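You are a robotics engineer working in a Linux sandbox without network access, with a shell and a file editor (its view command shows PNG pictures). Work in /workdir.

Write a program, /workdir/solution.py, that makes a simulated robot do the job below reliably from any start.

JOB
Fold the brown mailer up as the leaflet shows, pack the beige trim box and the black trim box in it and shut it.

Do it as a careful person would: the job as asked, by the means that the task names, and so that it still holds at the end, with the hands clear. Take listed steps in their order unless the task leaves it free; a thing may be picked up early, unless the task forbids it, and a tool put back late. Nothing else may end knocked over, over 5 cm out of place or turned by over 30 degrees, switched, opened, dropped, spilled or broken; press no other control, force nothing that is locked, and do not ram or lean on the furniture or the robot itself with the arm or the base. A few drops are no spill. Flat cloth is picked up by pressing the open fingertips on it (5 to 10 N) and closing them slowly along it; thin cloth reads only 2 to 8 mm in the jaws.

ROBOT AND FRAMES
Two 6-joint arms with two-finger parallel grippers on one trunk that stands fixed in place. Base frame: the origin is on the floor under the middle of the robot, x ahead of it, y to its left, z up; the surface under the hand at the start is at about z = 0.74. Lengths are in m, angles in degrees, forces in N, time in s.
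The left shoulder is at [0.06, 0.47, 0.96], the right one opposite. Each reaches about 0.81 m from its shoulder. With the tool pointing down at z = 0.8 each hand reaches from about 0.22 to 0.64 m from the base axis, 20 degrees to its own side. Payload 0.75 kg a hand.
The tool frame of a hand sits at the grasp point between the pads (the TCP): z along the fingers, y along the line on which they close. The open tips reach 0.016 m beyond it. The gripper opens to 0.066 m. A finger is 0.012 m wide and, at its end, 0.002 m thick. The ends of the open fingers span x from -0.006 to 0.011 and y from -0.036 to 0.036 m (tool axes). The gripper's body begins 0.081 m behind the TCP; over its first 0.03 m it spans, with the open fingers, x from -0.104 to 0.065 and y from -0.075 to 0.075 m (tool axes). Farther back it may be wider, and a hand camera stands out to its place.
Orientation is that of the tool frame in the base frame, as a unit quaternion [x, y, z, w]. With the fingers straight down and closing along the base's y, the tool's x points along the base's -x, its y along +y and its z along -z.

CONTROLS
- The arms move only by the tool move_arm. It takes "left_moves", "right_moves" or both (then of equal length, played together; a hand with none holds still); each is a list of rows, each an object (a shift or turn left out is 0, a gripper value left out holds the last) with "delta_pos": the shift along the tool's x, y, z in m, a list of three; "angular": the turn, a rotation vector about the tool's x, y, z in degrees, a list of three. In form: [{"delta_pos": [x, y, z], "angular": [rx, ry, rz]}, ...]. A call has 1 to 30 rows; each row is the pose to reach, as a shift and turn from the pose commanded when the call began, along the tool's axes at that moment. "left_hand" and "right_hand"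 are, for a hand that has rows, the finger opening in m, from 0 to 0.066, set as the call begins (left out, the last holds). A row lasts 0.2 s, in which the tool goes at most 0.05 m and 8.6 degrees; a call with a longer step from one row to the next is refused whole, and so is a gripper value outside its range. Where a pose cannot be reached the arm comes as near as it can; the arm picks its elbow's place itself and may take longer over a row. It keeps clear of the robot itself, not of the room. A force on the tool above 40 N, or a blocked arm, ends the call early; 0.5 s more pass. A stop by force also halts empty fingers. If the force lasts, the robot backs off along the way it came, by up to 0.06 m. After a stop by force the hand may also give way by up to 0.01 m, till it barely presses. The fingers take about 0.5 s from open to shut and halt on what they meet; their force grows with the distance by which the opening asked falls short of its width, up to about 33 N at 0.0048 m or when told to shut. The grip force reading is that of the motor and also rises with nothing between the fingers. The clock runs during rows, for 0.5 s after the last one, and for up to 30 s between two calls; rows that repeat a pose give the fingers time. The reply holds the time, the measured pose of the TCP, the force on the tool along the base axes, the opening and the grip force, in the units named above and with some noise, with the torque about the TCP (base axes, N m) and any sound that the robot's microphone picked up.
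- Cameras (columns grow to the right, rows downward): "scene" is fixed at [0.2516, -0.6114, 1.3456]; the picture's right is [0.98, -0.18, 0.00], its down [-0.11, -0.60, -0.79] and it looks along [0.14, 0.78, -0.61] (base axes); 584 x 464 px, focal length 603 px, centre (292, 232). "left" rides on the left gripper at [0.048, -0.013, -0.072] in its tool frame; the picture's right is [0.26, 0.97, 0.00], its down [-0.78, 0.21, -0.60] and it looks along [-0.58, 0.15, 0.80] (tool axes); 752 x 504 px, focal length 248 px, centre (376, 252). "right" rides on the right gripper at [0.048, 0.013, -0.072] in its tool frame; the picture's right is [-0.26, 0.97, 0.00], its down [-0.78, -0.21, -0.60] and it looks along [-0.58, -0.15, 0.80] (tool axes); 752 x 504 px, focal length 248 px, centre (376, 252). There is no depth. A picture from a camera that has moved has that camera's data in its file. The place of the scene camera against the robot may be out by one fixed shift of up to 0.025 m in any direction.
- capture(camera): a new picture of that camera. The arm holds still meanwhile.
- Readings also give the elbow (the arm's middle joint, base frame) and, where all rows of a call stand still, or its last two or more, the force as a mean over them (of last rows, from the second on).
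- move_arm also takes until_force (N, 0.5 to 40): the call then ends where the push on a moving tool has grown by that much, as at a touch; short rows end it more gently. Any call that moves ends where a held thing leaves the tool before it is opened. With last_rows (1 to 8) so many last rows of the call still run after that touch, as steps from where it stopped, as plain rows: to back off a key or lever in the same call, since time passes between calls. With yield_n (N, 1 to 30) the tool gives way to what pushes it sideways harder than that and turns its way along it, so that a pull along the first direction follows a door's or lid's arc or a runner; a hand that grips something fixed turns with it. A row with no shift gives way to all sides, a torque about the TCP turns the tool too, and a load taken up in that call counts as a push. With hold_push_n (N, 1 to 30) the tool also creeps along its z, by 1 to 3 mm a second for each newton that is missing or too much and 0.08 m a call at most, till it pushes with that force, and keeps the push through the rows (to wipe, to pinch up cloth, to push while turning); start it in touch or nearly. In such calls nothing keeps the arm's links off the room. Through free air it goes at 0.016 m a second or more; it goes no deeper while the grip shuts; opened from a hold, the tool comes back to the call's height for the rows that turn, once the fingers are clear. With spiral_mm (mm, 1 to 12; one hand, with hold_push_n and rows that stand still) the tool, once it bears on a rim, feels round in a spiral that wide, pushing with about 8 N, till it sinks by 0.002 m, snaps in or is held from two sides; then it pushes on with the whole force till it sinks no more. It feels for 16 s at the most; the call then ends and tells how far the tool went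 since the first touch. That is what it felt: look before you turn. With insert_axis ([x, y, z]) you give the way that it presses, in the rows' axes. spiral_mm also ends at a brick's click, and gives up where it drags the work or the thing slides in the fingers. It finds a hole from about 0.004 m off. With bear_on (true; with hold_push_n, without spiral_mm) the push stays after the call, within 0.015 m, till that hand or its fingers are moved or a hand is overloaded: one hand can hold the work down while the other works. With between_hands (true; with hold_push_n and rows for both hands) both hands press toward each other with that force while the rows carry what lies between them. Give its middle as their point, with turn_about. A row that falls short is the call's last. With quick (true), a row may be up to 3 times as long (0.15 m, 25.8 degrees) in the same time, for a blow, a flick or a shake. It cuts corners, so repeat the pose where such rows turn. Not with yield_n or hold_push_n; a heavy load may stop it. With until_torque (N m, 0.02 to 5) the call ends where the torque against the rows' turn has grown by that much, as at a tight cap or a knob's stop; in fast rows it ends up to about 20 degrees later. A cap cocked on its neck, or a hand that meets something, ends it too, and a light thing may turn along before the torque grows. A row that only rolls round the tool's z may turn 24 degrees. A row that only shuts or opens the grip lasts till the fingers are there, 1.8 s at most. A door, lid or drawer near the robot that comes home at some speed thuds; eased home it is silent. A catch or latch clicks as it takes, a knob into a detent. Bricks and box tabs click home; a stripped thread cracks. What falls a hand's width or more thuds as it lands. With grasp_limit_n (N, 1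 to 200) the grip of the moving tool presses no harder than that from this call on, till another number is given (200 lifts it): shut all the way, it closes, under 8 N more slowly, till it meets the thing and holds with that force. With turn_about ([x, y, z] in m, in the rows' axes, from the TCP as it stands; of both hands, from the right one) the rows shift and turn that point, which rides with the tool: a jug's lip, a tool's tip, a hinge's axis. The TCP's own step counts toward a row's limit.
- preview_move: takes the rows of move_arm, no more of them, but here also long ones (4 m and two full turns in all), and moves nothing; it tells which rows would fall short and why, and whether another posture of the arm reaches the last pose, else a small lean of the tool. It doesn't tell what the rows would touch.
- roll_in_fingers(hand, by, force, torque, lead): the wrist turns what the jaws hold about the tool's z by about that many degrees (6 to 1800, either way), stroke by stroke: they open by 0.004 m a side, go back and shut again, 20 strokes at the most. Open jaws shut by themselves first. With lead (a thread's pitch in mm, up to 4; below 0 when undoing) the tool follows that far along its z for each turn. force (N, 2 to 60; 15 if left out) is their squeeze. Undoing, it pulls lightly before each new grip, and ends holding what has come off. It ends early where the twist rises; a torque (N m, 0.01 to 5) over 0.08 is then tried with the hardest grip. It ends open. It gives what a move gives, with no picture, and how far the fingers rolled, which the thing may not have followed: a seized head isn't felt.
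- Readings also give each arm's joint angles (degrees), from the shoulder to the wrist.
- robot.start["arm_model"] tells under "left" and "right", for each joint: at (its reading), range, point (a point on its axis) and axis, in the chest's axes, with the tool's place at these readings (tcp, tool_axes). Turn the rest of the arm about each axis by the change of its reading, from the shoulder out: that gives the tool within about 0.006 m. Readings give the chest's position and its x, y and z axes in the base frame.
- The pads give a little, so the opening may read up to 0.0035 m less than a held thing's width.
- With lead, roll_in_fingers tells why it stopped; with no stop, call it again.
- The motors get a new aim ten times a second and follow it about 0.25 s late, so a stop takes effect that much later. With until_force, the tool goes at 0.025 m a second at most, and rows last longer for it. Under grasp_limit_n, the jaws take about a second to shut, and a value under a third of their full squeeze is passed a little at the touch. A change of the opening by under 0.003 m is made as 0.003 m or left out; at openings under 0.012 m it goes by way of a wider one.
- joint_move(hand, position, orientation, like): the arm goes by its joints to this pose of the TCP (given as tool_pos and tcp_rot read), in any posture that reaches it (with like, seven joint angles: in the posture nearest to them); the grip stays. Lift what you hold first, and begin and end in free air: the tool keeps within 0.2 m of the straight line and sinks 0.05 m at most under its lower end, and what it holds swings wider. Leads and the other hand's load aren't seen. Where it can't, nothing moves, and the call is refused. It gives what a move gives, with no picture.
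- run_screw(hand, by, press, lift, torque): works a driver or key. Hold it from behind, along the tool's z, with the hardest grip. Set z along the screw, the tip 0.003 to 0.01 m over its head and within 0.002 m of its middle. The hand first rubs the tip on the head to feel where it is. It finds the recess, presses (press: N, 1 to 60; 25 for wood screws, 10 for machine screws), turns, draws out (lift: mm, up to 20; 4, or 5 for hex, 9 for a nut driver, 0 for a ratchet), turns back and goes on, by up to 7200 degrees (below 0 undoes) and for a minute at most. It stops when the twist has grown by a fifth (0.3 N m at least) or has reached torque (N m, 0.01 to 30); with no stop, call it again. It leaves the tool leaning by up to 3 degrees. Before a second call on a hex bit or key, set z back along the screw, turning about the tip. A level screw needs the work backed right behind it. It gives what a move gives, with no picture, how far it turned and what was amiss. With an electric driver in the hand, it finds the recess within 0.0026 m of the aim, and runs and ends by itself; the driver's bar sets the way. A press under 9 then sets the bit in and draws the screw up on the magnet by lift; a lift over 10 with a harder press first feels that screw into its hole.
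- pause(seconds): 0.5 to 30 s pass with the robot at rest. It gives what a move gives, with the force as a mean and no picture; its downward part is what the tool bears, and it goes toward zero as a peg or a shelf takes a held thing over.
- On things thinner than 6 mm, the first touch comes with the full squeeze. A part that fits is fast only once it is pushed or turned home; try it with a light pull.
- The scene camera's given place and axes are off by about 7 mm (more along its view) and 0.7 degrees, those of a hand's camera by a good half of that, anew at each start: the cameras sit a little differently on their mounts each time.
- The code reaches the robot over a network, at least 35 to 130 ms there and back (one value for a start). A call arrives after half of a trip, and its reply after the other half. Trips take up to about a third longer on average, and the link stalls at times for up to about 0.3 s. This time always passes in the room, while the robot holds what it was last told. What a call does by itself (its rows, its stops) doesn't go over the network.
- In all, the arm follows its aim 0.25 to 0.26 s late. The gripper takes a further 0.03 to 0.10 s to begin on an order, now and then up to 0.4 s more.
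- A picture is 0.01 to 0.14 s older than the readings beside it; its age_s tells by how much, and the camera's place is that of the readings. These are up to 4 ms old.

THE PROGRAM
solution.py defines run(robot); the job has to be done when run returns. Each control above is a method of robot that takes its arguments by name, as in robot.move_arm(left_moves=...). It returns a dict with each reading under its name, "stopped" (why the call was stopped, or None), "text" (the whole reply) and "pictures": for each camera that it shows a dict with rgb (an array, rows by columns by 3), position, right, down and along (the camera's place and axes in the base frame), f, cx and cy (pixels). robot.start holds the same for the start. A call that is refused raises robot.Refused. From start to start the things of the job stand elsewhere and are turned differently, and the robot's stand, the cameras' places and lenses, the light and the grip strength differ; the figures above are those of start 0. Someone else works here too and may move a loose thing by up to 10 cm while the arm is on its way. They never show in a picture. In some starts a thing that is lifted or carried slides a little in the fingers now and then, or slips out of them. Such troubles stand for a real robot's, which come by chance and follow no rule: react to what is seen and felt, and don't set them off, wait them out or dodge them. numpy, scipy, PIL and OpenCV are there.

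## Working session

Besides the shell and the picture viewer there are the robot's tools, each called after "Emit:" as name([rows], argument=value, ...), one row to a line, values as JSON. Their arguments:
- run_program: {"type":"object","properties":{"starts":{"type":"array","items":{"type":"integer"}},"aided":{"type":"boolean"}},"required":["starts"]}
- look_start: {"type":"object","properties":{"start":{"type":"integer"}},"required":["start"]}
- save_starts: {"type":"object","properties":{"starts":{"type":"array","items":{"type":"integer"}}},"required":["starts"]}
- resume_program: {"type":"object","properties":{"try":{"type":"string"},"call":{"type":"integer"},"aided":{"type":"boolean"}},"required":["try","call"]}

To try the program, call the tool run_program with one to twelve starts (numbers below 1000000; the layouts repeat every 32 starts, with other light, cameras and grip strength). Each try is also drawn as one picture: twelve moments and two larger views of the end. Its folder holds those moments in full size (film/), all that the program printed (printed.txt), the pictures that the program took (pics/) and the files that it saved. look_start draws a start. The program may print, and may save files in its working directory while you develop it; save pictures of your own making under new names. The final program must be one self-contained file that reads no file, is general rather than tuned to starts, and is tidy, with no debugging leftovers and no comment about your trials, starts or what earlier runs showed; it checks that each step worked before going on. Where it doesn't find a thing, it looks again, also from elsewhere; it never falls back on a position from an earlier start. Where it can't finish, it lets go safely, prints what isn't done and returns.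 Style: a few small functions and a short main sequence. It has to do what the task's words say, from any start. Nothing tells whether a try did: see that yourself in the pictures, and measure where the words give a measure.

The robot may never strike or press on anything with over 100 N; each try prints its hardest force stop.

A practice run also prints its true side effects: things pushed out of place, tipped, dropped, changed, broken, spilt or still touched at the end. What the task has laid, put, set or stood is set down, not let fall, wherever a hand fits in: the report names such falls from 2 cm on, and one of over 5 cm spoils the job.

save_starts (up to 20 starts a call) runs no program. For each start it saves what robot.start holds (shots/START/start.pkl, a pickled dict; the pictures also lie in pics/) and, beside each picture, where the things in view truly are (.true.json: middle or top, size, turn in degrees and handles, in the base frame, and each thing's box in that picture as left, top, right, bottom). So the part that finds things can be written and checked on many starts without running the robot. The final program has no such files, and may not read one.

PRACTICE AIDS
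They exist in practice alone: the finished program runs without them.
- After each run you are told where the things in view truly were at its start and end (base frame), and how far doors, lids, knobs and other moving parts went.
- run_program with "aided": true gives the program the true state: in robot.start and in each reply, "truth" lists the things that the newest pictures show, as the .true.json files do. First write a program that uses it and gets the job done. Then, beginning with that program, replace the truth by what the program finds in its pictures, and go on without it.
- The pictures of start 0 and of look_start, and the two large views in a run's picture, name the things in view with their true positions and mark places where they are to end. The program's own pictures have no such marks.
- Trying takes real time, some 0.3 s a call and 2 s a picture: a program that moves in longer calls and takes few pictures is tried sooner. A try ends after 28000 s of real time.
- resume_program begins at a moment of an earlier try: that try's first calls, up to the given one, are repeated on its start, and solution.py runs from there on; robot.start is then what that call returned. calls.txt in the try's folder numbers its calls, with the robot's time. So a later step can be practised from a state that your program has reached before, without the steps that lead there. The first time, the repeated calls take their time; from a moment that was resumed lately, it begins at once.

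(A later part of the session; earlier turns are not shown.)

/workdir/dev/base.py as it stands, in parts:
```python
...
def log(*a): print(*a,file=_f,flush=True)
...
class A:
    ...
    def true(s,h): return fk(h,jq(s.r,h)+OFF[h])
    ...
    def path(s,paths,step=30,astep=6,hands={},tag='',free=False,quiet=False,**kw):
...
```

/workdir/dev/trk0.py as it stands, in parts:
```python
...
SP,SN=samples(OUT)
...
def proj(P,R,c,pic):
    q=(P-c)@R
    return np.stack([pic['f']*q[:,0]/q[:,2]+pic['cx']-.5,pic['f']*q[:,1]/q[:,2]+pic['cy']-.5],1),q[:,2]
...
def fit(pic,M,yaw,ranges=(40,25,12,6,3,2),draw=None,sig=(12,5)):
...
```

View /workdir/runs/080_start18/film.png

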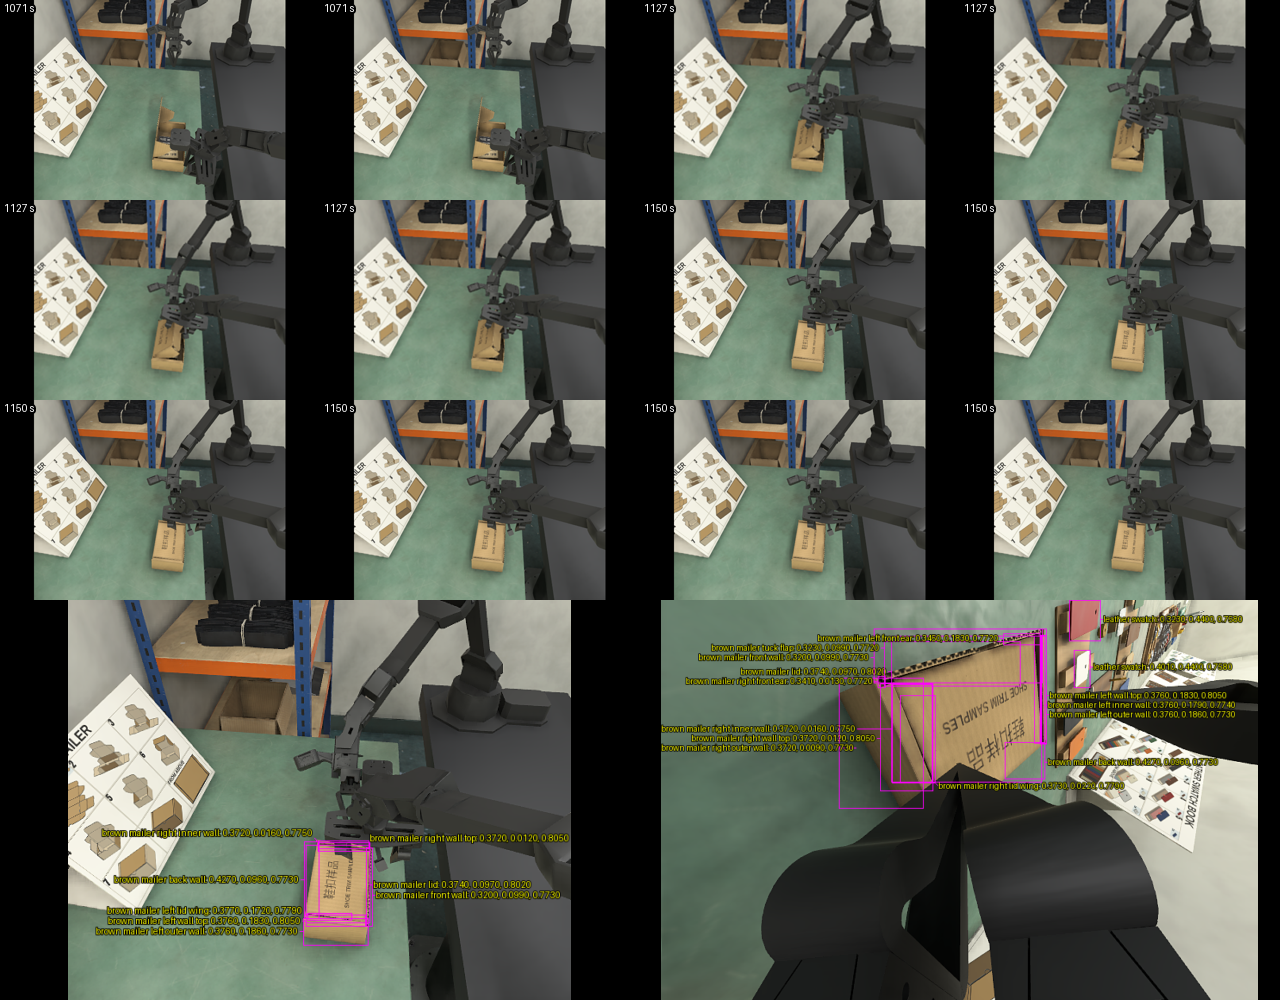

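```bash
cd /workdir; head -c 1500 runs/080*/calls.txt; echo; cat dev/trk0.py; cat t4.py; cat dev/e4.py
```

```text
1 6.6 s move_arm
2 7.7 s move_arm
3 12.5 s move_arm
4 13.9 s move_arm
5 15.3 s move_arm
6 16.3 s move_arm
7 17.9 s move_arm
8 18.9 s move_arm
9 19.8 s move_arm
10 20.8 s move_arm
11 26.7 s move_arm
12 31.5 s move_arm
13 32.6 s move_arm
14 33.8 s move_arm
15 34.9 s move_arm
16 35.9 s move_arm
17 37.4 s move_arm
18 39.4 s move_arm
19 45.4 s move_arm
20 47.6 s move_arm
21 49.3 s pause
22 51.3 s move_arm
23 53.1 s move_arm
24 54.0 s move_arm
25 55.0 s move_arm
26 56.0 s move_arm
27 57.5 s move_arm
28 58.5 s move_arm
29 59.5 s move_arm
30 60.6 s move_arm
31 61.6 s move_arm
32 62.7 s move_arm
33 64.1 s move_arm
34 66.1 s move_arm
35 72.2 s move_arm
36 73.9 s move_arm
37 75.6 s pause
38 77.6 s move_arm
39 79.6 s move_arm
40 81.6 s move_arm
41 82.6 s move_arm
42 83.6 s move_arm
43 85.1 s move_arm
44 86.7 s move_arm
45 92.7 s move_arm
46 94.4 s move_arm
47 96.0 s pause
48 97.7 s move_arm
49 99.7 s move_arm
50 102.2 s move_arm
51 103.2 s move_arm
52 104.2 s move_arm
53 105.3 s move_arm
54 106.3 s move_arm
55 107.3 s move_arm
56 108.4 s move_arm
57 109.9 s move_arm
58 111.5 s move_arm
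59 117.6 s move_arm
60 119.2 s move_arm
61 120.8 s pause
62 122.6 s move_arm
63 124.6 s move_arm
64 129.7 s move_arm
65 133.9 s move_arm
66 135.0 s move_arm
67 136.0 s move_arm
68 137.0 s move_arm
69 138.1 s move_arm
70 139.5 s move_arm
71 141.7 s move_arm
72 143.0 s move_arm
73 144.0 s move_arm
74 145.1 s move_arm
75 146.7 s move_arm
76 150.3 s move_arm
77 155.0 s move_arm
78 156.6 s pause
79 159.5 s move
# flat-blank camera fit (development)
import numpy as np, cv2, pickle, json
from scipy.spatial.transform import Rotation as Rot
from scipy.ndimage import map_coordinates
TH=2.6
HALF=[(0,279),(50,279),(58.5,277.3),(66,272.4),(70.8,265.3),(72.5,257),(72.5,221.7),(77,221.7),(77,215),(130,196),(130,166),(122,153),(112,140.5),(101,130),(89,122.5),(77,119),(77,117),(85,117),(85,115),(108,114),(133.5,99.5),(133.5,59),(131,57),(88,57),(88,55),(151,55),(151,51.5),(217.5,48),(217.5,39),(221,37),(221,20),(217.5,18)]
HALF+= [(u,-v) for u,v in HALF[:16:-1]]+[(85,-116.5),(9.5,-116.5),(8.2,-111.7),(4.7,-108.3),(0,-107)]
OUT=np.array(HALF+[(-u,v) for u,v in HALF[-2:0:-1]],float)  # clockwise
def samples(poly,step=4,minlen=5):
    P=[];N=[]
    for a,b in zip(poly,np.roll(poly,-1,0)):
        L=np.linalg.norm(b-a)
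        if L<minlen: continue
        t=(b-a)/L; n=np.array([-t[1],t[0]]); k=max(1,int(L/step))
        for s in (np.arange(k)+.5)/k: P.append(a+(b-a)*s);N.append(n)
    return np.array(P),np.array(N)
SP,SN=samples(OUT)
ok=~((abs(SP[:,0])>86)&(abs(SP[:,0])<135)&(abs(abs(SP[:,1])-56)<2.5)); SP,SN=SP[ok],SN[ok]
def cardness(rgb):
    f=rgb.astype('f4')+4
    return cv2.GaussianBlur((f[...,0]-f[...,1]),(0,0),0.7), f
def proj(P,R,c,pic):
    q=(P-c)@R
    return np.stack([pic['f']*q[:,0]/q[:,2]+pic['cx']-.5,pic['f']*q[:,1]/q[:,2]+pic['cy']-.5],1),q[:,2]
def cam(pic):
    R=np.c_[pic['right'],pic['down'],pic['along']]; return Rot.from_matrix(R).as_matrix(),np.array(pic['position'])*1000
def fit(pic,M,yaw,ranges=(40,25,12,6,3,2),draw=None,sig=(12,5)):
    Rm=Rot.from_euler('z',yaw,degrees=True).as_matrix(); R0,c0=cam(pic); R0=Rm.T@R0; c0=Rm.T@(c0-np.array([M[0]*1000,M[1]*1000,740]))
    R,c=R0.copy(),c0.copy(); g,f=cardness(pic['rgb']); lum=f.mean(2); ch=g/cv2.GaussianBlur(lum,(0,0),.7)
    dark=cv2.dilate((lum<0.35*np.median(lum[ch>0.12])).astype('u1'),np.ones((1,1)))
    Hh,W=lum.shape
    for rg in ranges:
      for it in range(2):
        facing=((c[:2]-SP)*SN).sum(1)>0
        P=np.c_[SP,np.where(facing,0,TH)]
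        x,d=proj(P,R,c,pic); x2,_=proj(P+np.c_[-SN[:,1],SN[:,0],0*d],R,c,pic); x3,_=proj(P+np.c_[SN,0*d],R,c,pic)
        t=x2-x; n=np.c_[t[:,1],-t[:,0]]; n/=np.linalg.norm(n,axis=1)[:,None]; n*=np.sign(((x3-x)*n).sum(1))[:,None]
        s=np.arange(-rg-3,rg+3.1,0.5); X=x[:,None]+s[None,:,None]*n[:,None]
        pr=map_coordinates(g,[X[...,1],X[...,0]],order=1,mode='nearest'); dk=map_coordinates(dark,[X[...,1],X[...,0]],order=0,mode='constant',cval=1)
        pc=map_coordinates(ch,[X[...,1],X[...,0]],order=1,mode='nearest')
        gr=pr[:,4:-8]-pr[:,8:-4]; gr=gr*((dk[:,:-12]+dk[:,12:])==0)*(pc[:,:-12]>0.08)*(pc[:,12:]<0.02); ss=s[6:-6]
        k=np.argmax(gr*np.exp(-0.5*(ss/rg)**2),1); i=np.arange(len(k)); kk=np.clip(k,1,len(ss)-2)
        a,b,cc=gr[i,kk-1],gr[i,kk],gr[i,kk+1]; sub=np.clip(0.5*(a-cc)/np.minimum(a-2*b+cc,-1e-6),-1,1)*0.5
        off=ss[kk]+sub; good=(gr[i,k]>8)&(d>20)&(x[:,0]>3)&(x[:,0]<W-3)&(x[:,1]>3)&(x[:,1]<Hh-3)
        if good.sum()<15: return None
        tgt=(x+off[:,None]*n)[good]; nn=n[good]; Pg=P[good]
        for gn in range(4):
            def res(dx):
                Rr=Rot.from_rotvec(dx[3:]).as_matrix()@R; cc=c+dx[:3]
                return ((proj(Pg,Rr,cc,pic)[0]-tgt)*nn).sum(1),np.r_[(cc-c0)/sig[0],Rot.from_matrix(Rr@R0.T).as_rotvec(degrees=True)/sig[1]]
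            r,p=res(np.zeros(6)); e=np.diag([.01]*3+[1e-4]*3); J=np.array([(np.concatenate(res(v))-np.r_[r,p])/v.sum() for v in e]).T
            sc=max(0.5,rg/5); w=np.r_[1/(1+(r/sc)**2)/sc**2/4,np.ones(6)]
            Hs=J.T@(w[:,None]*J); dx=-np.linalg.solve(Hs,J.T@(w*np.r_[r,p])); R=Rot.from_rotvec(dx[3:]).as_matrix()@R; c=c+dx[:3]
    if draw:
        im=pic['rgb'].copy(); im=cv2.resize(im,None,fx=2,fy=2)
        for q,gd in zip(x,good):
            if np.all(np.abs(q)<2000): cv2.circle(im,tuple(int(v*2+.5) for v in q),1,(255,0,0) if gd else (0,0,255),-1)
        cv2.imwrite(draw,im[...,::-1])
    return dict(R=R,c=c,R0=R0,c0=c0,Rm=Rm,n=int((abs(r)<1).sum()),rms=np.median(abs(r)),sd=np.sqrt(np.diag(np.linalg.inv(Hs))),res=r,good=good,depth=d[good])
import sys; sys.path.insert(0,'dev')
from kin0 import *
import pickle
from scipy.optimize import least_squares
np.set_printoptions(suppress=True,precision=2,linewidth=200)
D=pickle.load(open(f'cal{sys.argv[1]}.pkl','rb'))
def grav(h,q):
    p,R,pts,ax=fk(h,q,True); sh,el,wr=pts[0],pts[2],pts[3]
    ms=[(0.8,(sh+el)/2+(el-sh)*.2,1),(0.32,el+(wr-el)*.35,2),(0.42,el+(wr-el)*.85,3),(0.115,wr+R[:,2]*45,4),(0.6,wr+R@[-15,0,100],5)]
    tau=np.zeros(6)
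    for m,c,j in ms: tau[:j+1]+=(ax[:j+1]*np.cross((c-pts[:j+1])/1000,[0,0,-9.81*m])).sum(1)
    return tau
for h in ('left','right'):
    d=[o for o in D if o['h']==h]
    Rc=Rot.from_matrix([o['Q'].T@o['R0'] for o in d]).mean().as_matrix(); pc=np.mean([o['Q'].T@(o['c0']-o['p']) for o in d],0)
    print(h,pc,Rc.T.round(3).tolist())
    pc=np.array([48,-13 if h=='left' else 13,-72.])
    for o in d:
        Q=o['R0']@Rc.T; o['qq']=ik(h,o['c0']-Q@pc,Q); o['g']=grav(h,o['qq'])
    def model(x,o):
        p,R=fk(h,o['qq']+x[:6]+x[12:18]*o['g']+x[18:24]*np.tanh(o['g']/0.05))
        return p+R@(pc+x[6:9]),R@Rot.from_rotvec(x[9:12],degrees=True).as_matrix()@Rc
    for name,sg in (('offs',[5]*6+[3]*3+[.5]*3+[1e-4]*12),('flex',[5]*6+[3]*3+[.5]*3+[5]*6+[1e-4]*6),('flex+play',[5]*6+[3]*3+[.5]*3+[5]*6+[2]*6)):
        sg=np.array(sg)
        def res(x):
            r=[]
            for o in d:
                c,R=model(x,o); r+=list((c-o['c'])/1.0)+list(Rot.from_matrix(R@o['R'].T).as_rotvec(degrees=True)/.3)
            return np.r_[r,x/sg]
        s=least_squares(res,np.zeros(24),loss='soft_l1'); r=s.fun[:-24].reshape(-1,6)*[1,1,1,.3,.3,.3]
        print(name,'off',s.x[:6],'mount',s.x[6:12],'flex',s.x[12:18],'play',s.x[18:],'\n  rms',np.sqrt((r**2).mean(0)),'mean',r.mean(0))
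    for o,rr in list(zip(d,r))[:14]: print('   ',o['i'],rr,o['g'])
import re
def run(robot):
    a=A(robot); a.sync(); out=[]
    def prev(h,poses):
        p0,R0=a.cmd[h]; rows=[dict(delta_pos=list(R0.T@(p-p0)/1000),angular=list(rv(R0.T@R))) for p,R in poses]
        try: t=robot.preview_move(**{h+'_moves':rows})['text']
        except robot.Refused as e: t='refused '+str(e)
        return t
    dn=tool([0,0,-1],[-1,0,0])
    a.path({'left':[([300,400,1000],tool([0,0,-1],[0,1,0]))],'right':[([330,-150,950],dn)]},hands={'left':0,'right':0},free=True)
    for op in (0,66):
      a.go('right',[330,-150,950],hand=op)
      for roll in (-90,-45,0,45,90):
        for tilt in (0,20):
          for z in (760,800,840):
            R=ry(-np.radians(tilt))@dn@rz(np.radians(roll))
            t=prev('right',[(np.array([380,-100,930.]),R),(np.array([380,-100.,z]),R),(np.array([130,-100.,z]),R)])
            m=re.search(r'row (\d): (.*?); short by ([\d.]+) m',t)
            log(op,roll,tilt,z,(m.group(1),m.group(2),130+1000*float(m.group(3))) if m else t)
            out.append((op,R,z,t))
    a.go('right',[330,-150,950],hand=0)
    RL=tool([0,0,-1],[1,0,0]); a.to('left',np.array([380,130,800.]),RL)
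    log(a.cmd['left'])
    for roll in (-90,0,90):
        for tilt in (0,15,30):
          for dz in (-60,0,60):
            R=rx(np.radians(tilt))@dn@rz(np.radians(roll)); z=a.cmd['left'][0][2]+dz; x=a.cmd['left'][0][0]
            t=prev('right',[(np.array([x,-150,930.]),R),(np.array([x,-150.,z]),R),(np.array([x,150.,z]),R)])
            m=re.search(r'row (\d): (.*?); short by ([\d.]+) m',t)
            log('hh',roll,tilt,dz,(m.group(1),m.group(2),round(a.cmd['left'][0][1]-(150-1000*float(m.group(3))))) if m else t)
```

```bash
cd /workdir; cat t9.py; cat start0/pics/000_left.json; cat start0/pics/000_scene.json; python3 -c "
import pickle
s=pickle.load(open('shots/3/start.pkl','rb'))
for k,v in s.items(): print(k, v if k not in('pictures',) else list(v))
" | cut -c1-1500
```

```text
import sys; sys.path.insert(0,'dev')
from trk0 import *
out={}
S=1
def top(pic,R,c,z=0):
    Y,X=np.meshgrid(np.arange(100,-600,-2.),np.arange(800,100,-2.))
    P=np.stack([X,Y,np.full_like(X,740+z)],-1)-c
    q=P@R; d=np.maximum(q[...,2],1)
    return cv2.remap(pic['rgb'],(pic['f']*q[...,0]/d+pic['cx']-.5).astype('f4'),(pic['f']*q[...,1]/d+pic['cy']-.5).astype('f4'),cv2.INTER_LINEAR)
ims=[]
for s in range(32):
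    st=pickle.load(open(f'shots/{s}/start.pkl','rb')); m=None
    for c in ('scene','left','right'):
        for t in json.load(open(f'shots/{s}/pics/000_{c}.true.json'))['things']:
            if t['name']=='brown mailer': m=t
    views=[]
    for c in ('scene','right'):
        pic=st['pictures'][c]; f=fit(pic,m['centre'],m['yaw'])
        if f is None or f['n']<60: R,p=cam(pic)
        else: R=f['Rm']@f['R']; p=f['Rm']@f['c']+[m['centre'][0]*1000,m['centre'][1]*1000,740]
        views.append(top(pic,R,p))
    g=[(v[...,1].astype(int)-v[...,0]>12)&(v[...,1].astype(int)-v[...,2]>8)&(v[...,1]>70) for v in views]
    G=g[0]|g[1]; col=G[100:250].sum(0); ye=100-2*np.where(col>25)[0].max(); row=G[:,:max(30,(100-ye)//2)].sum(1); xe=800-2*np.where(row>15)[0].max()
    b=[(v[...,2].astype(int)-v[...,0]>22)&(v[...,2].astype(int)-v[...,1]>12) for v in views]
    k=(100-ye)//2; r=[800-2*np.where(x[:,k+3:k+12].sum(1)>3)[0] for x in b]
    print(s,'edge y',ye,'front x',xe,'blank',m['centre'][:2],[(a.min(),a.max()) if len(a) else None for a in r])
    im=np.hstack(views).copy(); cv2.putText(im,str(s),(5,25),0,0.9,(255,255,255),2)
    for x in (300,400,500): cv2.line(im,(0,(800-x)//2),(700,(800-x)//2),(255,255,0),1)
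    for y in (-200,-300,-400):
        for o in (0,350): cv2.line(im,(o+(100-y)//2,0),(o+(100-y)//2,350),(255,255,0),1)
    ims.append(im)
cv2.imwrite('pics/m.png',np.vstack([np.hstack([ims[i] for i in r]) for r in ((1,5),(13,26),(0,7))])[...,::-1])
{"position": [0.3675, 0.2074, 1.0652], "right": [-0.252, 0.9675, 0.0177], "down": [0.7858, 0.194, 0.5871], "along": [0.5647, 0.1619, -0.8093], "f": 247.8, "cx": 376.0, "cy": 252.0, "age_s": 0.027}{"position": [0.2516, -0.6114, 1.3456], "right": [0.984, -0.1782, 0.0], "down": [-0.1083, -0.5978, -0.7943], "along": [0.1416, 0.7816, -0.6075], "f": 602.7, "cx": 292.0, "cy": 232.0, "age_s": 0.067}stopped None
text t: 0.0
left_tool_pos: [0.359, 0.2691, 0.9718]
left_tcp_rot: [0.001, 1.0, 0.005, -0.008]
left_wrist_force: [0.2, -0.7, 1.0]
left_torque: [-0.03, 0.02, 0.01]
left_opening: 0.0659
left_gripper_force: 0.1
left_joint angles: [33.9, 3.2, 0.0, 103.2, 0.0, 74.8, 33.7]
left_elbow: [0.123, 0.4269, 1.256]
right_tool_pos: [0.3435, -0.0781, 0.984]
right_tcp_rot: [-0.002, 1.0, -0.009, -0.007]
right_wrist_force: [-0.1, 0.3, 0.4]
right_torque: [0.03, 0.01, 0.04]
right_opening: 0.0659
right_gripper_force: 0.1
right_joint angles: [54.1, 26.9, 0.0, 66.3, 0.1, 88.1, 53.8]
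right_elbow: [0.171, -0.3169, 1.2011]
chest position: [0.0001, 0.0002, 0.9602]
chest axes: [[1.0, -0.0002, 0.0], [0.0002, 1.0, 0.0], [0.0, 0.0, 1.0]]
t 0.0
left_tool_pos [0.359, 0.2691, 0.9718]
left_tcp_rot [0.001, 1.0, 0.005, -0.008]
left_wrist_force [0.2, -0.7, 1.0]
left_torque [-0.03, 0.02, 0.01]
left_opening 0.0659
left_gripper_force 0.1
left_joint angles [33.9, 3.2, 0.0, 103.2, 0.0, 74.8, 33.7]
left_elbow [0.123, 0.4269, 1.256]
right_tool_pos [0.3435, -0.0781, 0.984]
right_tcp_rot [-0.002, 1.0, -0.009, -0.007]
right_wrist_force [-0.1, 0.3, 0.4]
right_torque [0.03, 0.01, 0.04]
right_opening 0.0659
right_gripper_force 0.1
right_joint angles [54.1, 26.9, 0.0, 66.3, 0.1, 88.1, 53.8]
right_elbow [0.171, -0.3169, 1.2011]
chest position [0.0001, 0.0002, 0.9602]
chest axes [[1.0, -0.0002, 0.0], [0.0002, 1.0, 0.0], [0.0, 0.0, 1.0]]
pictures ['scene', 'right', 'left']
arm_model {'left': {'at': [33.9, 3.19, 0.0, 103.16, 0.01, 74.79, 33.73], 'range': [[-175.0, 175.0], [-104.0, 70.0], [0.0, 0.0], [2.0, 178.0], [-175.0, 175.0], [-105.0, 126.0], [-175.0, 175.0]], 'point': [[0.06, 0.47, -0.0481], [0.06, 0.47, 0.0], [0.06, 0.47, 0.0], [0.1232, 0.4275, 0.2962], [0.2825, 0.3205, 0.2399], [0.3622, 0.267, 0.2117], [0.3604, 0.2681, 0.107]], 'axis': [[0.0, 0.0, -1.0], [0.5577, 0.83, 0.0], [0.0, 0.0, 0.0], [0.5577, 0.83, 0.0], [-0.7964, 0.5352, 0.2816], [0.5577, 0.83, -0.0001], [0.0167, -0.0111, 0.9998]], 'slides': [False, False, False, False, False, False, False], 'tcp': [0.3589, 0.2692, 0.012], 'tool_axes': [[-0.9999, 0.0021, 0.0159], [0.0022, 0.9999, 0.0111], [-0.0159, 0.0111, -0.9998]]}, 'right': {'at': [54.1, 26.87, 0.0, 66.35, 0.11, 88.11, 53.82], 'range': [[-175.0, 175.0], [-104.0, 70.0], [0.0, 0.0], [2.0, 178.0], [-175.0, 175.0], [-105.0, 126.0], [-175.0, 175.0]], 'point': [[0.06,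 -0.47, -0.048], [0.06, -0.47, 0.0], [0.06, -0.47, 0.0], [0.1707, -0.3171, 0.2407], [0.2878, -0.1554, 0.2294], [0.3463, -0.0745, 0.2238], [0.3447, -0.0764, 0.1191]], 'axis': [[0.0, 0.0, 1.0], [-0.81, 0.5864, 0.0], [0.0, 0.0, 0.0], [-0.81, 0.5864, 0.0], [0.5855, 0.8088, -0.0562], [-0.81, 0.5865, 0.0019], [-0.0152, -0.0178, -0.9997]], 'slides': [False, False, False, False, False, False, False], 'tcp': [0.3433, -0.078, 0.0241], 'tool_axes': [[-0.9999, -0.0039, 0.0145], [-0.0042, 0.9998, -0.0177], [-0.0144, -0.0178, -0.9997]]}}
```

```bash
cd /workdir; cat > t14.py <<'E'
import pickle,json,sys,numpy as np,cv2
rows=[]
for s in map(int,sys.argv[1:]):
    st=pickle.load(open(f'shots/{s}/start.pkl','rb')); ims=[]
    for c in ('scene','left','right'):
        im=st['pictures'][c]['rgb']; 
        if c!='scene': im=im[::-1,::-1]
        im=cv2.resize(np.ascontiguousarray(im),(int(im.shape[1]*300/im.shape[0]),300),interpolation=cv2.INTER_AREA); ims.append(im)
    r=np.hstack(ims); cv2.putText(r,str(s),(5,25),0,.8,(255,255,0),2); rows.append(cv2.resize(r,(1300,300)))
cv2.imwrite('pics/m.png',np.vstack(rows)[...,::-1])
E
python3 t14.py 1 8 13 26; python3 - <<'E'
import pickle,json,numpy as np
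for s in range(32):
    st=pickle.load(open(f'/workdir/shots/{s}/start.pkl','rb')); T={}; B=[]
    for c in ('scene','left','right'):
        for t in json.load(open(f'/workdir/shots/{s}/pics/000_{c}.true.json'))['things']:
            T[t['name']]=t
            if t['name']=='trim box' and t['centre'] not in [b['centre'] for b in B]: B.append(t)
    m=T['brown mailer']
    print(s,st['chest position'],m['centre'],m['yaw'],[(b['centre'][:2],b['yaw']) for b in B],st['left_tool_pos'],st['right_tool_pos'],st['pictures']['left']['f'],st['pictures']['right']['f'])
E
```

```text
0 [0.0, -0.0, 0.96] [0.292, 0.108, 0.741] -54.0 [([0.363, -0.187], 141.0), ([0.513, -0.157], -22.0)] [0.4144, 0.2215, 0.9918] [0.3231, -0.1431, 1.0545] 247.8 247.8
1 [-0.0001, 0.0001, 0.9599] [0.408, 0.197, 0.741] -64.0 [([0.273, -0.027], 86.0), ([0.45, -0.159], 84.0)] [0.4525, 0.3749, 0.9847] [0.3495, -0.0384, 0.9707] 247.8 247.8
2 [0.0002, -0.0, 0.9601] [0.251, 0.039, 0.741] -76.0 [([0.553, -0.153], 59.0), ([0.429, -0.139], -111.0)] [0.3839, 0.1629, 0.9727] [0.3581, -0.216, 1.0214] 247.8 247.8
3 [0.0001, 0.0002, 0.9602] [0.311, 0.169, 0.741] -79.0 [([0.324, -0.138], 88.0), ([0.571, -0.009], 165.0)] [0.359, 0.2691, 0.9718] [0.3435, -0.0781, 0.984] 247.8 247.8
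4 [0.0, 0.0002, 0.9601] [0.288, 0.056, 0.741] -59.0 [([0.534, -0.176], 15.0), ([0.293, -0.234], 121.0)] [0.3476, 0.0587, 0.9774] [0.3127, -0.1636, 1.0699] 247.8 247.8
5 [-0.0001, -0.0003, 0.9601] [0.348, 0.153, 0.741] -80.0 [([0.457, -0.207], 89.0), ([0.517, -0.063], 147.0)] [0.3736, 0.1866, 0.9952] [0.3366, -0.1026, 0.9916] 247.8 247.8
6 [0.0, 0.0002, 0.96] [0.332, 0.098, 0.741] -100.0 [([0.41, -0.209], 123.0), ([0.511, -0.203], 163.0)] [0.3391, 0.0975, 0.9826] [0.3239, -0.1415, 1.0183] 247.8 247.8
7 [0.0001, 0.0, 0.9599] [0.318, 0.105, 0.741] -125.0 [([0.284, -0.199], -11.0), ([0.384, -0.236], 145.0)] [0.3244, 0.1409, 1.0151] [0.4374, -0.2695, 1.0104] 247.8 247.8
8 [0.0, -0.0, 0.9598] [0.422, 0.2, 0.741] -85.0 [([0.629, -0.15], -124.0), ([0.507, -0.065], 72.0)] [0.4258, 0.3045, 1.012] [0.3615, -0.6713, 1.0247] 247.8 247.8
9 [-0.0001, 0.0002, 0.9602] [0.322, 0.083, 0.741] -81.0 [([0.277, -0.19], -19.0), ([0.493, -0.132], -99.0)] [0.2698, 0.1059, 1.0607] [0.3203, -0.1499, 1.0087] 247.8 247.8
10 [0.0001, -0.0001, 0.96] [0.282, 0.125, 0.741] -121.0 [([0.501, -0.251], 128.0), ([0.342, -0.176], 48.0)] [0.3305, 0.1255, 1.0101] [0.434, -0.2369, 0.986] 247.8 247.8
11 [0.0, 0.0001, 0.9599] [0.296, 0.089, 0.741] -114.0 [([0.347, -0.278], -159.0), ([0.344, -0.18], 18.0)] [0.3876, 0.1547, 0.98] [0.3137, -0.1624, 1.0302] 247.8 247.8
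12 [-0.0001, -0.0001, 0.9601] [0.338, 0.08, 0.741] -84.0 [([0.431, -0.259], 145.0), ([0.541, -0.118], 164.0)] [0.3378, 0.1033, 1.0226] [0.3214, -0.1467, 1.007] 247.8 247.8
13 [0.0001, -0.0002, 0.9599] [0.311, 0.225, 0.741] -110.0 [([0.379, -0.127], -168.0), ([0.517, -0.083], 145.0)] [0.4243, 0.3263, 1.0322] [0.3519, -0.0388, 0.9626] 247.8 247.8
14 [0.0001, 0.0001, 0.9601] [0.362, 0.132, 0.741] -70.0 [([0.346, -0.213], 75.0), ([0.439, -0.205], -1.0)] [0.3259, 0.1381, 1.0601] [0.3232, -0.1427, 1.0598] 247.8 247.8
15 [0.0, 0.0001, 0.9598] [0.331, 0.123, 0.741] -84.0 [([0.568, -0.108], -69.0), ([0.523, -0.224], 166.0)] [0.3752, 0.1829, 0.997] [0.3278, -0.1309, 1.0518] 247.8 247.8
16 [-0.0001, 0.0, 0.9598] [0.264, 0.039, 0.741] -70.0 [([0.491, -0.092], 123.0), ([0.456, -0.331], 160.0)] [0.3439, 0.0774, 1.019] [0.354, -0.2221, 1.0293] 247.8 247.8
17 [-0.0001, -0.0, 0.9599] [0.256, 0.09, 0.741] -75.0 [([0.272, -0.228], 147.0), ([0.516, -0.139], -110.0)] [0.3405, 0.0935, 1.034] [0.3655, -0.1999, 0.9668] 247.8 247.8
18 [-0.0, -0.0001, 0.96] [0.35, 0.003, 0.741] -99.0 [([0.355, -0.294], -82.0), ([0.471, -0.305], 148.0)] [0.3523, 0.0124, 0.9902] [0.4147, -0.3481, 1.0711] 247.8 247.8
19 [0.0001, 0.0001, 0.96] [0.251, 0.096, 0.741] -116.0 [([0.358, -0.185], -106.0), ([0.455, -0.153], -142.0)] [0.336, 0.1096, 0.9795] [0.3265, -0.1393, 1.0603] 247.8 247.8
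20 [-0.0001, -0.0, 0.9599] [0.275, 0.054, 0.741] -91.0 [([0.49, -0.169], -123.0), ([0.482, -0.305], 89.0)] [0.3392, 0.0991, 1.0405] [0.2761, -0.7536, 0.9759] 247.8 247.8
21 [-0.0, 0.0001, 0.9601] [0.328, 0.049, 0.741] -63.0 [([0.407, -0.302], -152.0), ([0.58, -0.131], -148.0)] [0.3475, 0.0647, 1.0268] [0.3548, -0.2199, 0.9888] 247.8 247.8
22 [0.0, -0.0003, 0.96] [0.342, 0.136, 0.741] -69.0 [([0.319, -0.121], 74.0), ([0.507, -0.18], 139.0)] [0.2652, 0.1171, 1.0688] [0.3284, -0.132, 1.0018] 247.8 247.8
23 [-0.0001, -0.0003, 0.96] [0.341, 0.137, 0.741] -81.0 [([0.403, -0.116], -160.0), ([0.586, -0.19], 122.0)] [0.3881, 0.1542, 0.9805] [0.334, -0.7019, 1.023] 247.8 247.8
24 [0.0001, -0.0001, 0.9599] [0.327, 0.186, 0.741] -81.0 [([0.351, -0.182], -160.0), ([0.54, 0.016], 161.0)] [0.4134, 0.3236, 0.9827] [0.3414, -0.0887, 1.0123] 247.8 247.8
25 [-0.0002, 0.0, 0.96] [0.309, 0.178, 0.741] -60.0 [([0.505, -0.064], -11.0), ([0.612, -0.094], 131.0)] [0.4153, 0.3167, 0.9686] [0.365, -0.6634, 1.0388] 247.8 247.8
26 [-0.0001, 0.0, 0.96] [0.293, 0.254, 0.741] -103.0 [([0.306, -0.128], -74.0), ([0.42, -0.083], -80.0)] [0.4178, 0.4023, 1.0585] [0.3519, 0.0087, 0.9607] 247.8 247.8
27 [-0.0, -0.0002, 0.96] [0.31, 0.184, 0.741] -79.0 [([0.27, -0.117], -12.0), ([0.479, -0.106], -52.0)] [0.3503, 0.228, 0.9659] [0.282, -0.0663, 1.0448] 247.8 247.8
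28 [-0.0002, -0.0, 0.9602] [0.398, 0.156, 0.741] -76.0 [([0.375, -0.126], 148.0), ([0.488, -0.164], -48.0)] [0.3213, 0.1489, 1.0627] [0.3364, -0.1053, 0.9816] 247.8 247.8
29 [-0.0001, -0.0002, 0.96] [0.276, 0.192, 0.741] -100.0 [([0.524, 0.013], 52.0), ([0.479, -0.135], 50.0)] [0.4057, 0.3236, 1.0696] [0.3428, -0.0844, 0.9942] 247.8 247.8
30 [0.0001, 0.0001, 0.96] [0.321, -0.024, 0.741] -93.0 [([0.307, -0.342], -115.0), ([0.462, -0.269], -169.0)] [0.2901, 0.0035, 1.0603] [0.3115, -0.3447, 1.0273] 247.8 247.8
31 [-0.0002, 0.0001, 0.9602] [0.356, 0.139, 0.741] -114.0 [([0.288, -0.219], -157.0), ([0.451, -0.151], -96.0)] [0.3102, 0.1705, 1.0492] [0.3838, -0.1618, 0.9749] 247.8 247.8
```

View /workdir/pics/m.png

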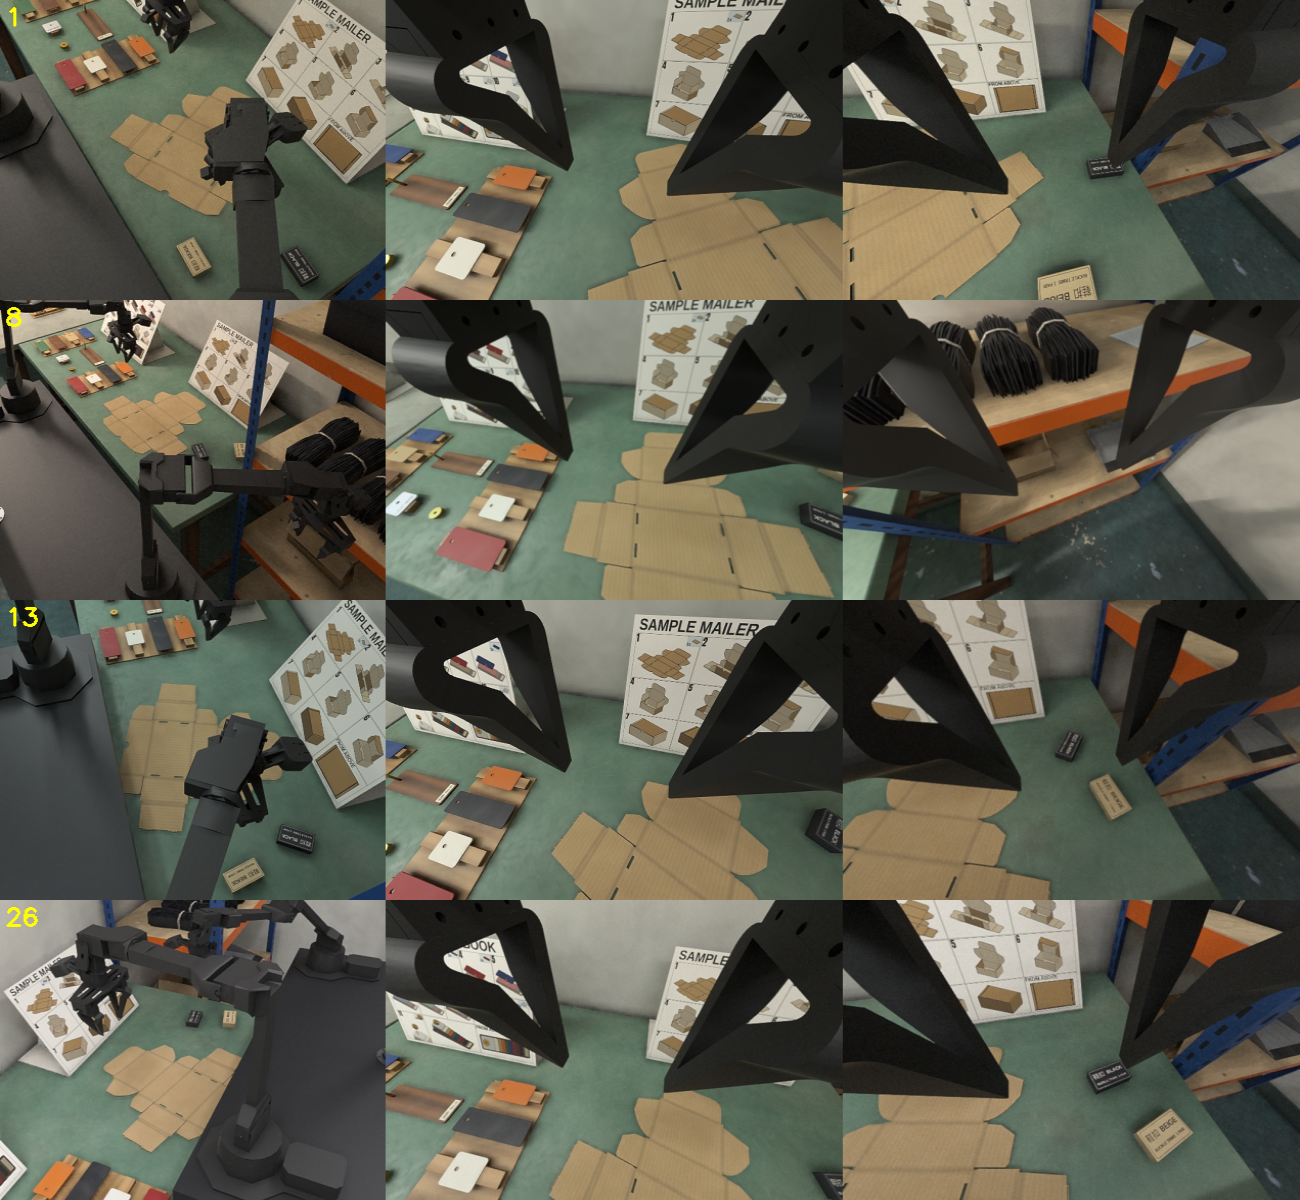

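```bash
cd /workdir; python3 t4.py 006 | grep -v "^    "; cat t3.py; python3 - <<'E'
import pickle,json,numpy as np,sys
sys.path.insert(0,'/workdir/dev')
from trk0 import *
np.set_printoptions(suppress=True,precision=2,linewidth=200)
for s in range(0,32,2):
    st=pickle.load(open(f'/workdir/shots/{s}/start.pkl','rb'))
    for c in ('scene','left','right'):
        for t in json.load(open(f'/workdir/shots/{s}/pics/000_{c}.true.json'))['things']:
            if t['name']=='brown mailer': m=t
    o=[]
    for c in ('scene','left','right'):
        pic=st['pictures'][c]; f=fit(pic,m['centre'],m['yaw'])
        if f is None or f['n']<40: o.append('-'); continue
        def col(P):
            x,d=proj(P,f['R'],f['c'],pic); x=np.round(x).astype(int); k=(x[:,0]>0)&(x[:,0]<pic['rgb'].shape[1])&(x[:,1]>0)&(x[:,1]<pic['rgb'].shape[0])&f['good']
            return np.median(pic['rgb'][x[k,1],x[k,0]],0)
        a=col(np.c_[SP-SN*6,SP[:,0]*0+2]); b=col(np.c_[SP+SN*8,SP[:,0]*0])
        L=lambda v:np.log([v[0]/v[1],v[2]/v[1]])
        o.append(f'{int(a[1])} {L(a)} {int(b[1])} {L(b)}')
    print(s,' | '.join(o))
E
```

```text
left [ 47.78 -12.65 -72.3 ] [[0.256, 0.967, -0.001], [-0.776, 0.205, -0.597], [-0.577, 0.154, 0.802]]
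offs off [ 1.87  0.27  0.16 -3.36 -1.91  1.22] mount [ 4.76 -1.21 -4.85 -0.21 -0.06 -0.  ] flex [ 0. -0.  0.  0. -0. -0.] play [ 0.  0.  0.  0. -0. -0.] 
  rms [1.62 1.61 0.82 0.2  0.2  0.26] mean [ 0.24 -0.07  0.03  0.01  0.08 -0.08]
flex off [ 1.88  0.55 -0.7  -3.33 -1.84  1.22] mount [ 4.35 -1.08 -4.71 -0.27 -0.13 -0.  ] flex [-0.   -0.04  0.29  0.99 -0.37 -2.54] play [ 0.  0. -0. -0. -0. -0.] 
  rms [1.59 1.44 0.91 0.26 0.18 0.21] mean [ 0.08 -0.06 -0.03  0.    0.08 -0.06]
flex+play off [ 1.88  0.47 -0.61 -3.33 -1.84  1.22] mount [ 4.37 -1.07 -4.72 -0.27 -0.12 -0.  ] flex [-0.   -0.05  0.3   1.08 -0.32 -0.2 ] play [ 0.    0.08 -0.1  -0.03 -0.03 -0.18] 
  rms [1.58 1.44 0.92 0.27 0.18 0.2 ] mean [ 0.07 -0.05 -0.04 -0.    0.07 -0.06]
right [ 47.59  12.58 -72.82] [[-0.255, 0.967, -0.001], [-0.775, -0.205, -0.597], [-0.578, -0.152, 0.802]]
offs off [-2.45  0.58 -1.35  4.23  3.96 -1.21] mount [-0.43 -1.92  4.46 -0.32  0.16  0.02] flex [ 0. -0. -0. -0.  0.  0.] play [ 0.  0. -0. -0.  0.  0.] 
  rms [0.97 1.79 0.86 0.47 0.3  0.27] mean [-0.39 -0.08  0.07 -0.11 -0.15 -0.16]
flex off [-2.49  1.31 -1.47  4.33  3.8  -1.32] mount [-0.3  -1.75  4.29 -0.29  0.15  0.02] flex [ 0.   -0.09  0.02 -0.56  0.99  1.79] play [-0.  0. -0.  0.  0.  0.] 
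  rms [0.9  1.65 0.75 0.53 0.23 0.27] mean [-0.28 -0.   -0.   -0.1  -0.1  -0.13]
flex+play off [-2.48  1.12 -1.37  4.36  3.74 -1.32] mount [-0.27 -1.87  4.38 -0.27  0.16  0.02] flex [ 0.   -0.09  0.05 -1.21  0.52  0.34] play [ 0.    0.18 -0.21  0.13  0.19  0.15] 
  rms [0.89 1.66 0.75 0.52 0.22 0.27] mean [-0.29  0.01  0.01 -0.1  -0.1  -0.13]
import sys; sys.path.insert(0,'dev')
from trk0 import *
from kin0 import *
import glob
run=sys.argv[1]
L,M=pickle.load(open(glob.glob(f'runs/{run}*/log.pkl')[0],'rb'))
out=[]
for i,e in enumerate(L):
    m=[t for t in e['truth'] if t['name']=='brown mailer']
    if not m: continue
    m=m[0]; F=fit(e['pic'],m['centre'],m['yaw'])
    if F is None or F['n']<70: print(i,'none'); continue
    h=e['cam']; Q=Rot.from_quat(e['r'][h+'_tcp_rot']).as_matrix(); p=np.array(e['r'][h+'_tool_pos'])*1000; R0,c0=cam(e['pic'])
    out.append(dict(h=h,i=i,q=jq(e['r'],h),p=p,Q=Q,R0=R0,c0=c0,R=F['Rm']@F['R'],c=F['Rm']@F['c']+[m['centre'][0]*1000,m['centre'][1]*1000,740],n=F['n'],rms=F['rms'],sd=F['sd'],M=m))
pickle.dump(out,open(f'cal{run}.pkl','wb'))
np.set_printoptions(suppress=True,precision=2,linewidth=200)
for o in out[::3]: print(o['h'][0],o['i'],o['n'],round(o['rms'],2),o['q'],o['Q'].T@(o['c0']-o['p']),o['Q'].T@(o['c']-o['c0']),Rot.from_matrix(o['Q'].T@o['R']@o['R0'].T@o['Q']).as_rotvec(degrees=True))
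0 157 [ 0.18 -0.34] 134 [-0.12 -0.16] | 159 [ 0.15 -0.3 ] 129 [-0.21 -0.18] | 170 [ 0.14 -0.31] 142 [-0.17 -0.14]
2 119 [ 0.21 -0.3 ] 92 [-0.15 -0.15] | 125 [ 0.2  -0.32] 96 [-0.13 -0.16] | 152 [ 0.19 -0.31] 118 [-0.13 -0.16]
4 158 [ 0.15 -0.29] 124 [-0.21 -0.16] | 152 [ 0.17 -0.31] 121 [-0.19 -0.16] | 164 [ 0.17 -0.26] 126 [-0.17 -0.14]
6 137 [ 0.21 -0.36] 107 [-0.15 -0.24] | 117 [ 0.16 -0.34] 92 [-0.19 -0.19] | 139 [ 0.15 -0.34] 111 [-0.23 -0.18]
8 149 [ 0.2  -0.35] 122 [-0.09 -0.23] | 146 [ 0.12 -0.33] 119 [-0.24 -0.19] | -
10 133 [ 0.18 -0.3 ] 105 [-0.18 -0.17] | 135 [ 0.16 -0.3 ] 108 [-0.18 -0.13] | 186 [ 0.21 -0.28] 158 [-0.13 -0.15]
12 164 [ 0.15 -0.3 ] 132 [-0.18 -0.16] | 135 [ 0.18 -0.29] 109 [-0.16 -0.15] | 147 [ 0.19 -0.31] 115 [-0.14 -0.15]
14 135 [ 0.15 -0.28] 104 [-0.21 -0.13] | 139 [ 0.15 -0.27] 110 [-0.22 -0.12] | 126 [ 0.14 -0.29] 103 [-0.2  -0.11]
16 137 [ 0.21 -0.39] 111 [-0.12 -0.23] | 134 [ 0.25 -0.4 ] 106 [-0.1  -0.24] | 166 [ 0.23 -0.37] 134 [-0.11 -0.22]
18 161 [ 0.15 -0.31] 127 [-0.2  -0.19] | 160 [ 0.19 -0.35] 127 [-0.17 -0.22] | 189 [ 0.19 -0.3 ] 155 [-0.12 -0.15]
20 146 [ 0.15 -0.31] 119 [-0.19 -0.15] | 136 [ 0.17 -0.36] 110 [-0.19 -0.19] | -
22 147 [ 0.15 -0.36] 119 [-0.2 -0.2] | 150 [ 0.15 -0.36] 120 [-0.21 -0.22] | 125 [ 0.16 -0.37] 98 [-0.13 -0.19]
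24 150 [ 0.18 -0.35] 119 [-0.19 -0.21] | 154 [ 0.19 -0.35] 123 [-0.14 -0.2 ] | 134 [ 0.18 -0.32] 110 [-0.16 -0.17]
26 153 [ 0.16 -0.28] 119 [-0.18 -0.14] | 141 [ 0.16 -0.32] 110 [-0.21 -0.18] | 136 [ 0.16 -0.3 ] 112 [-0.19 -0.14]
28 134 [ 0.15 -0.27] 110 [-0.18 -0.13] | 129 [ 0.17 -0.3 ] 105 [-0.19 -0.17] | 157 [ 0.15 -0.25] 131 [-0.2 -0.1]
30 143 [ 0.18 -0.32] 118 [-0.16 -0.17] | 141 [ 0.16 -0.34] 112 [-0.18 -0.19] | 136 [ 0.15 -0.3 ] 105 [-0.14 -0.14]
```

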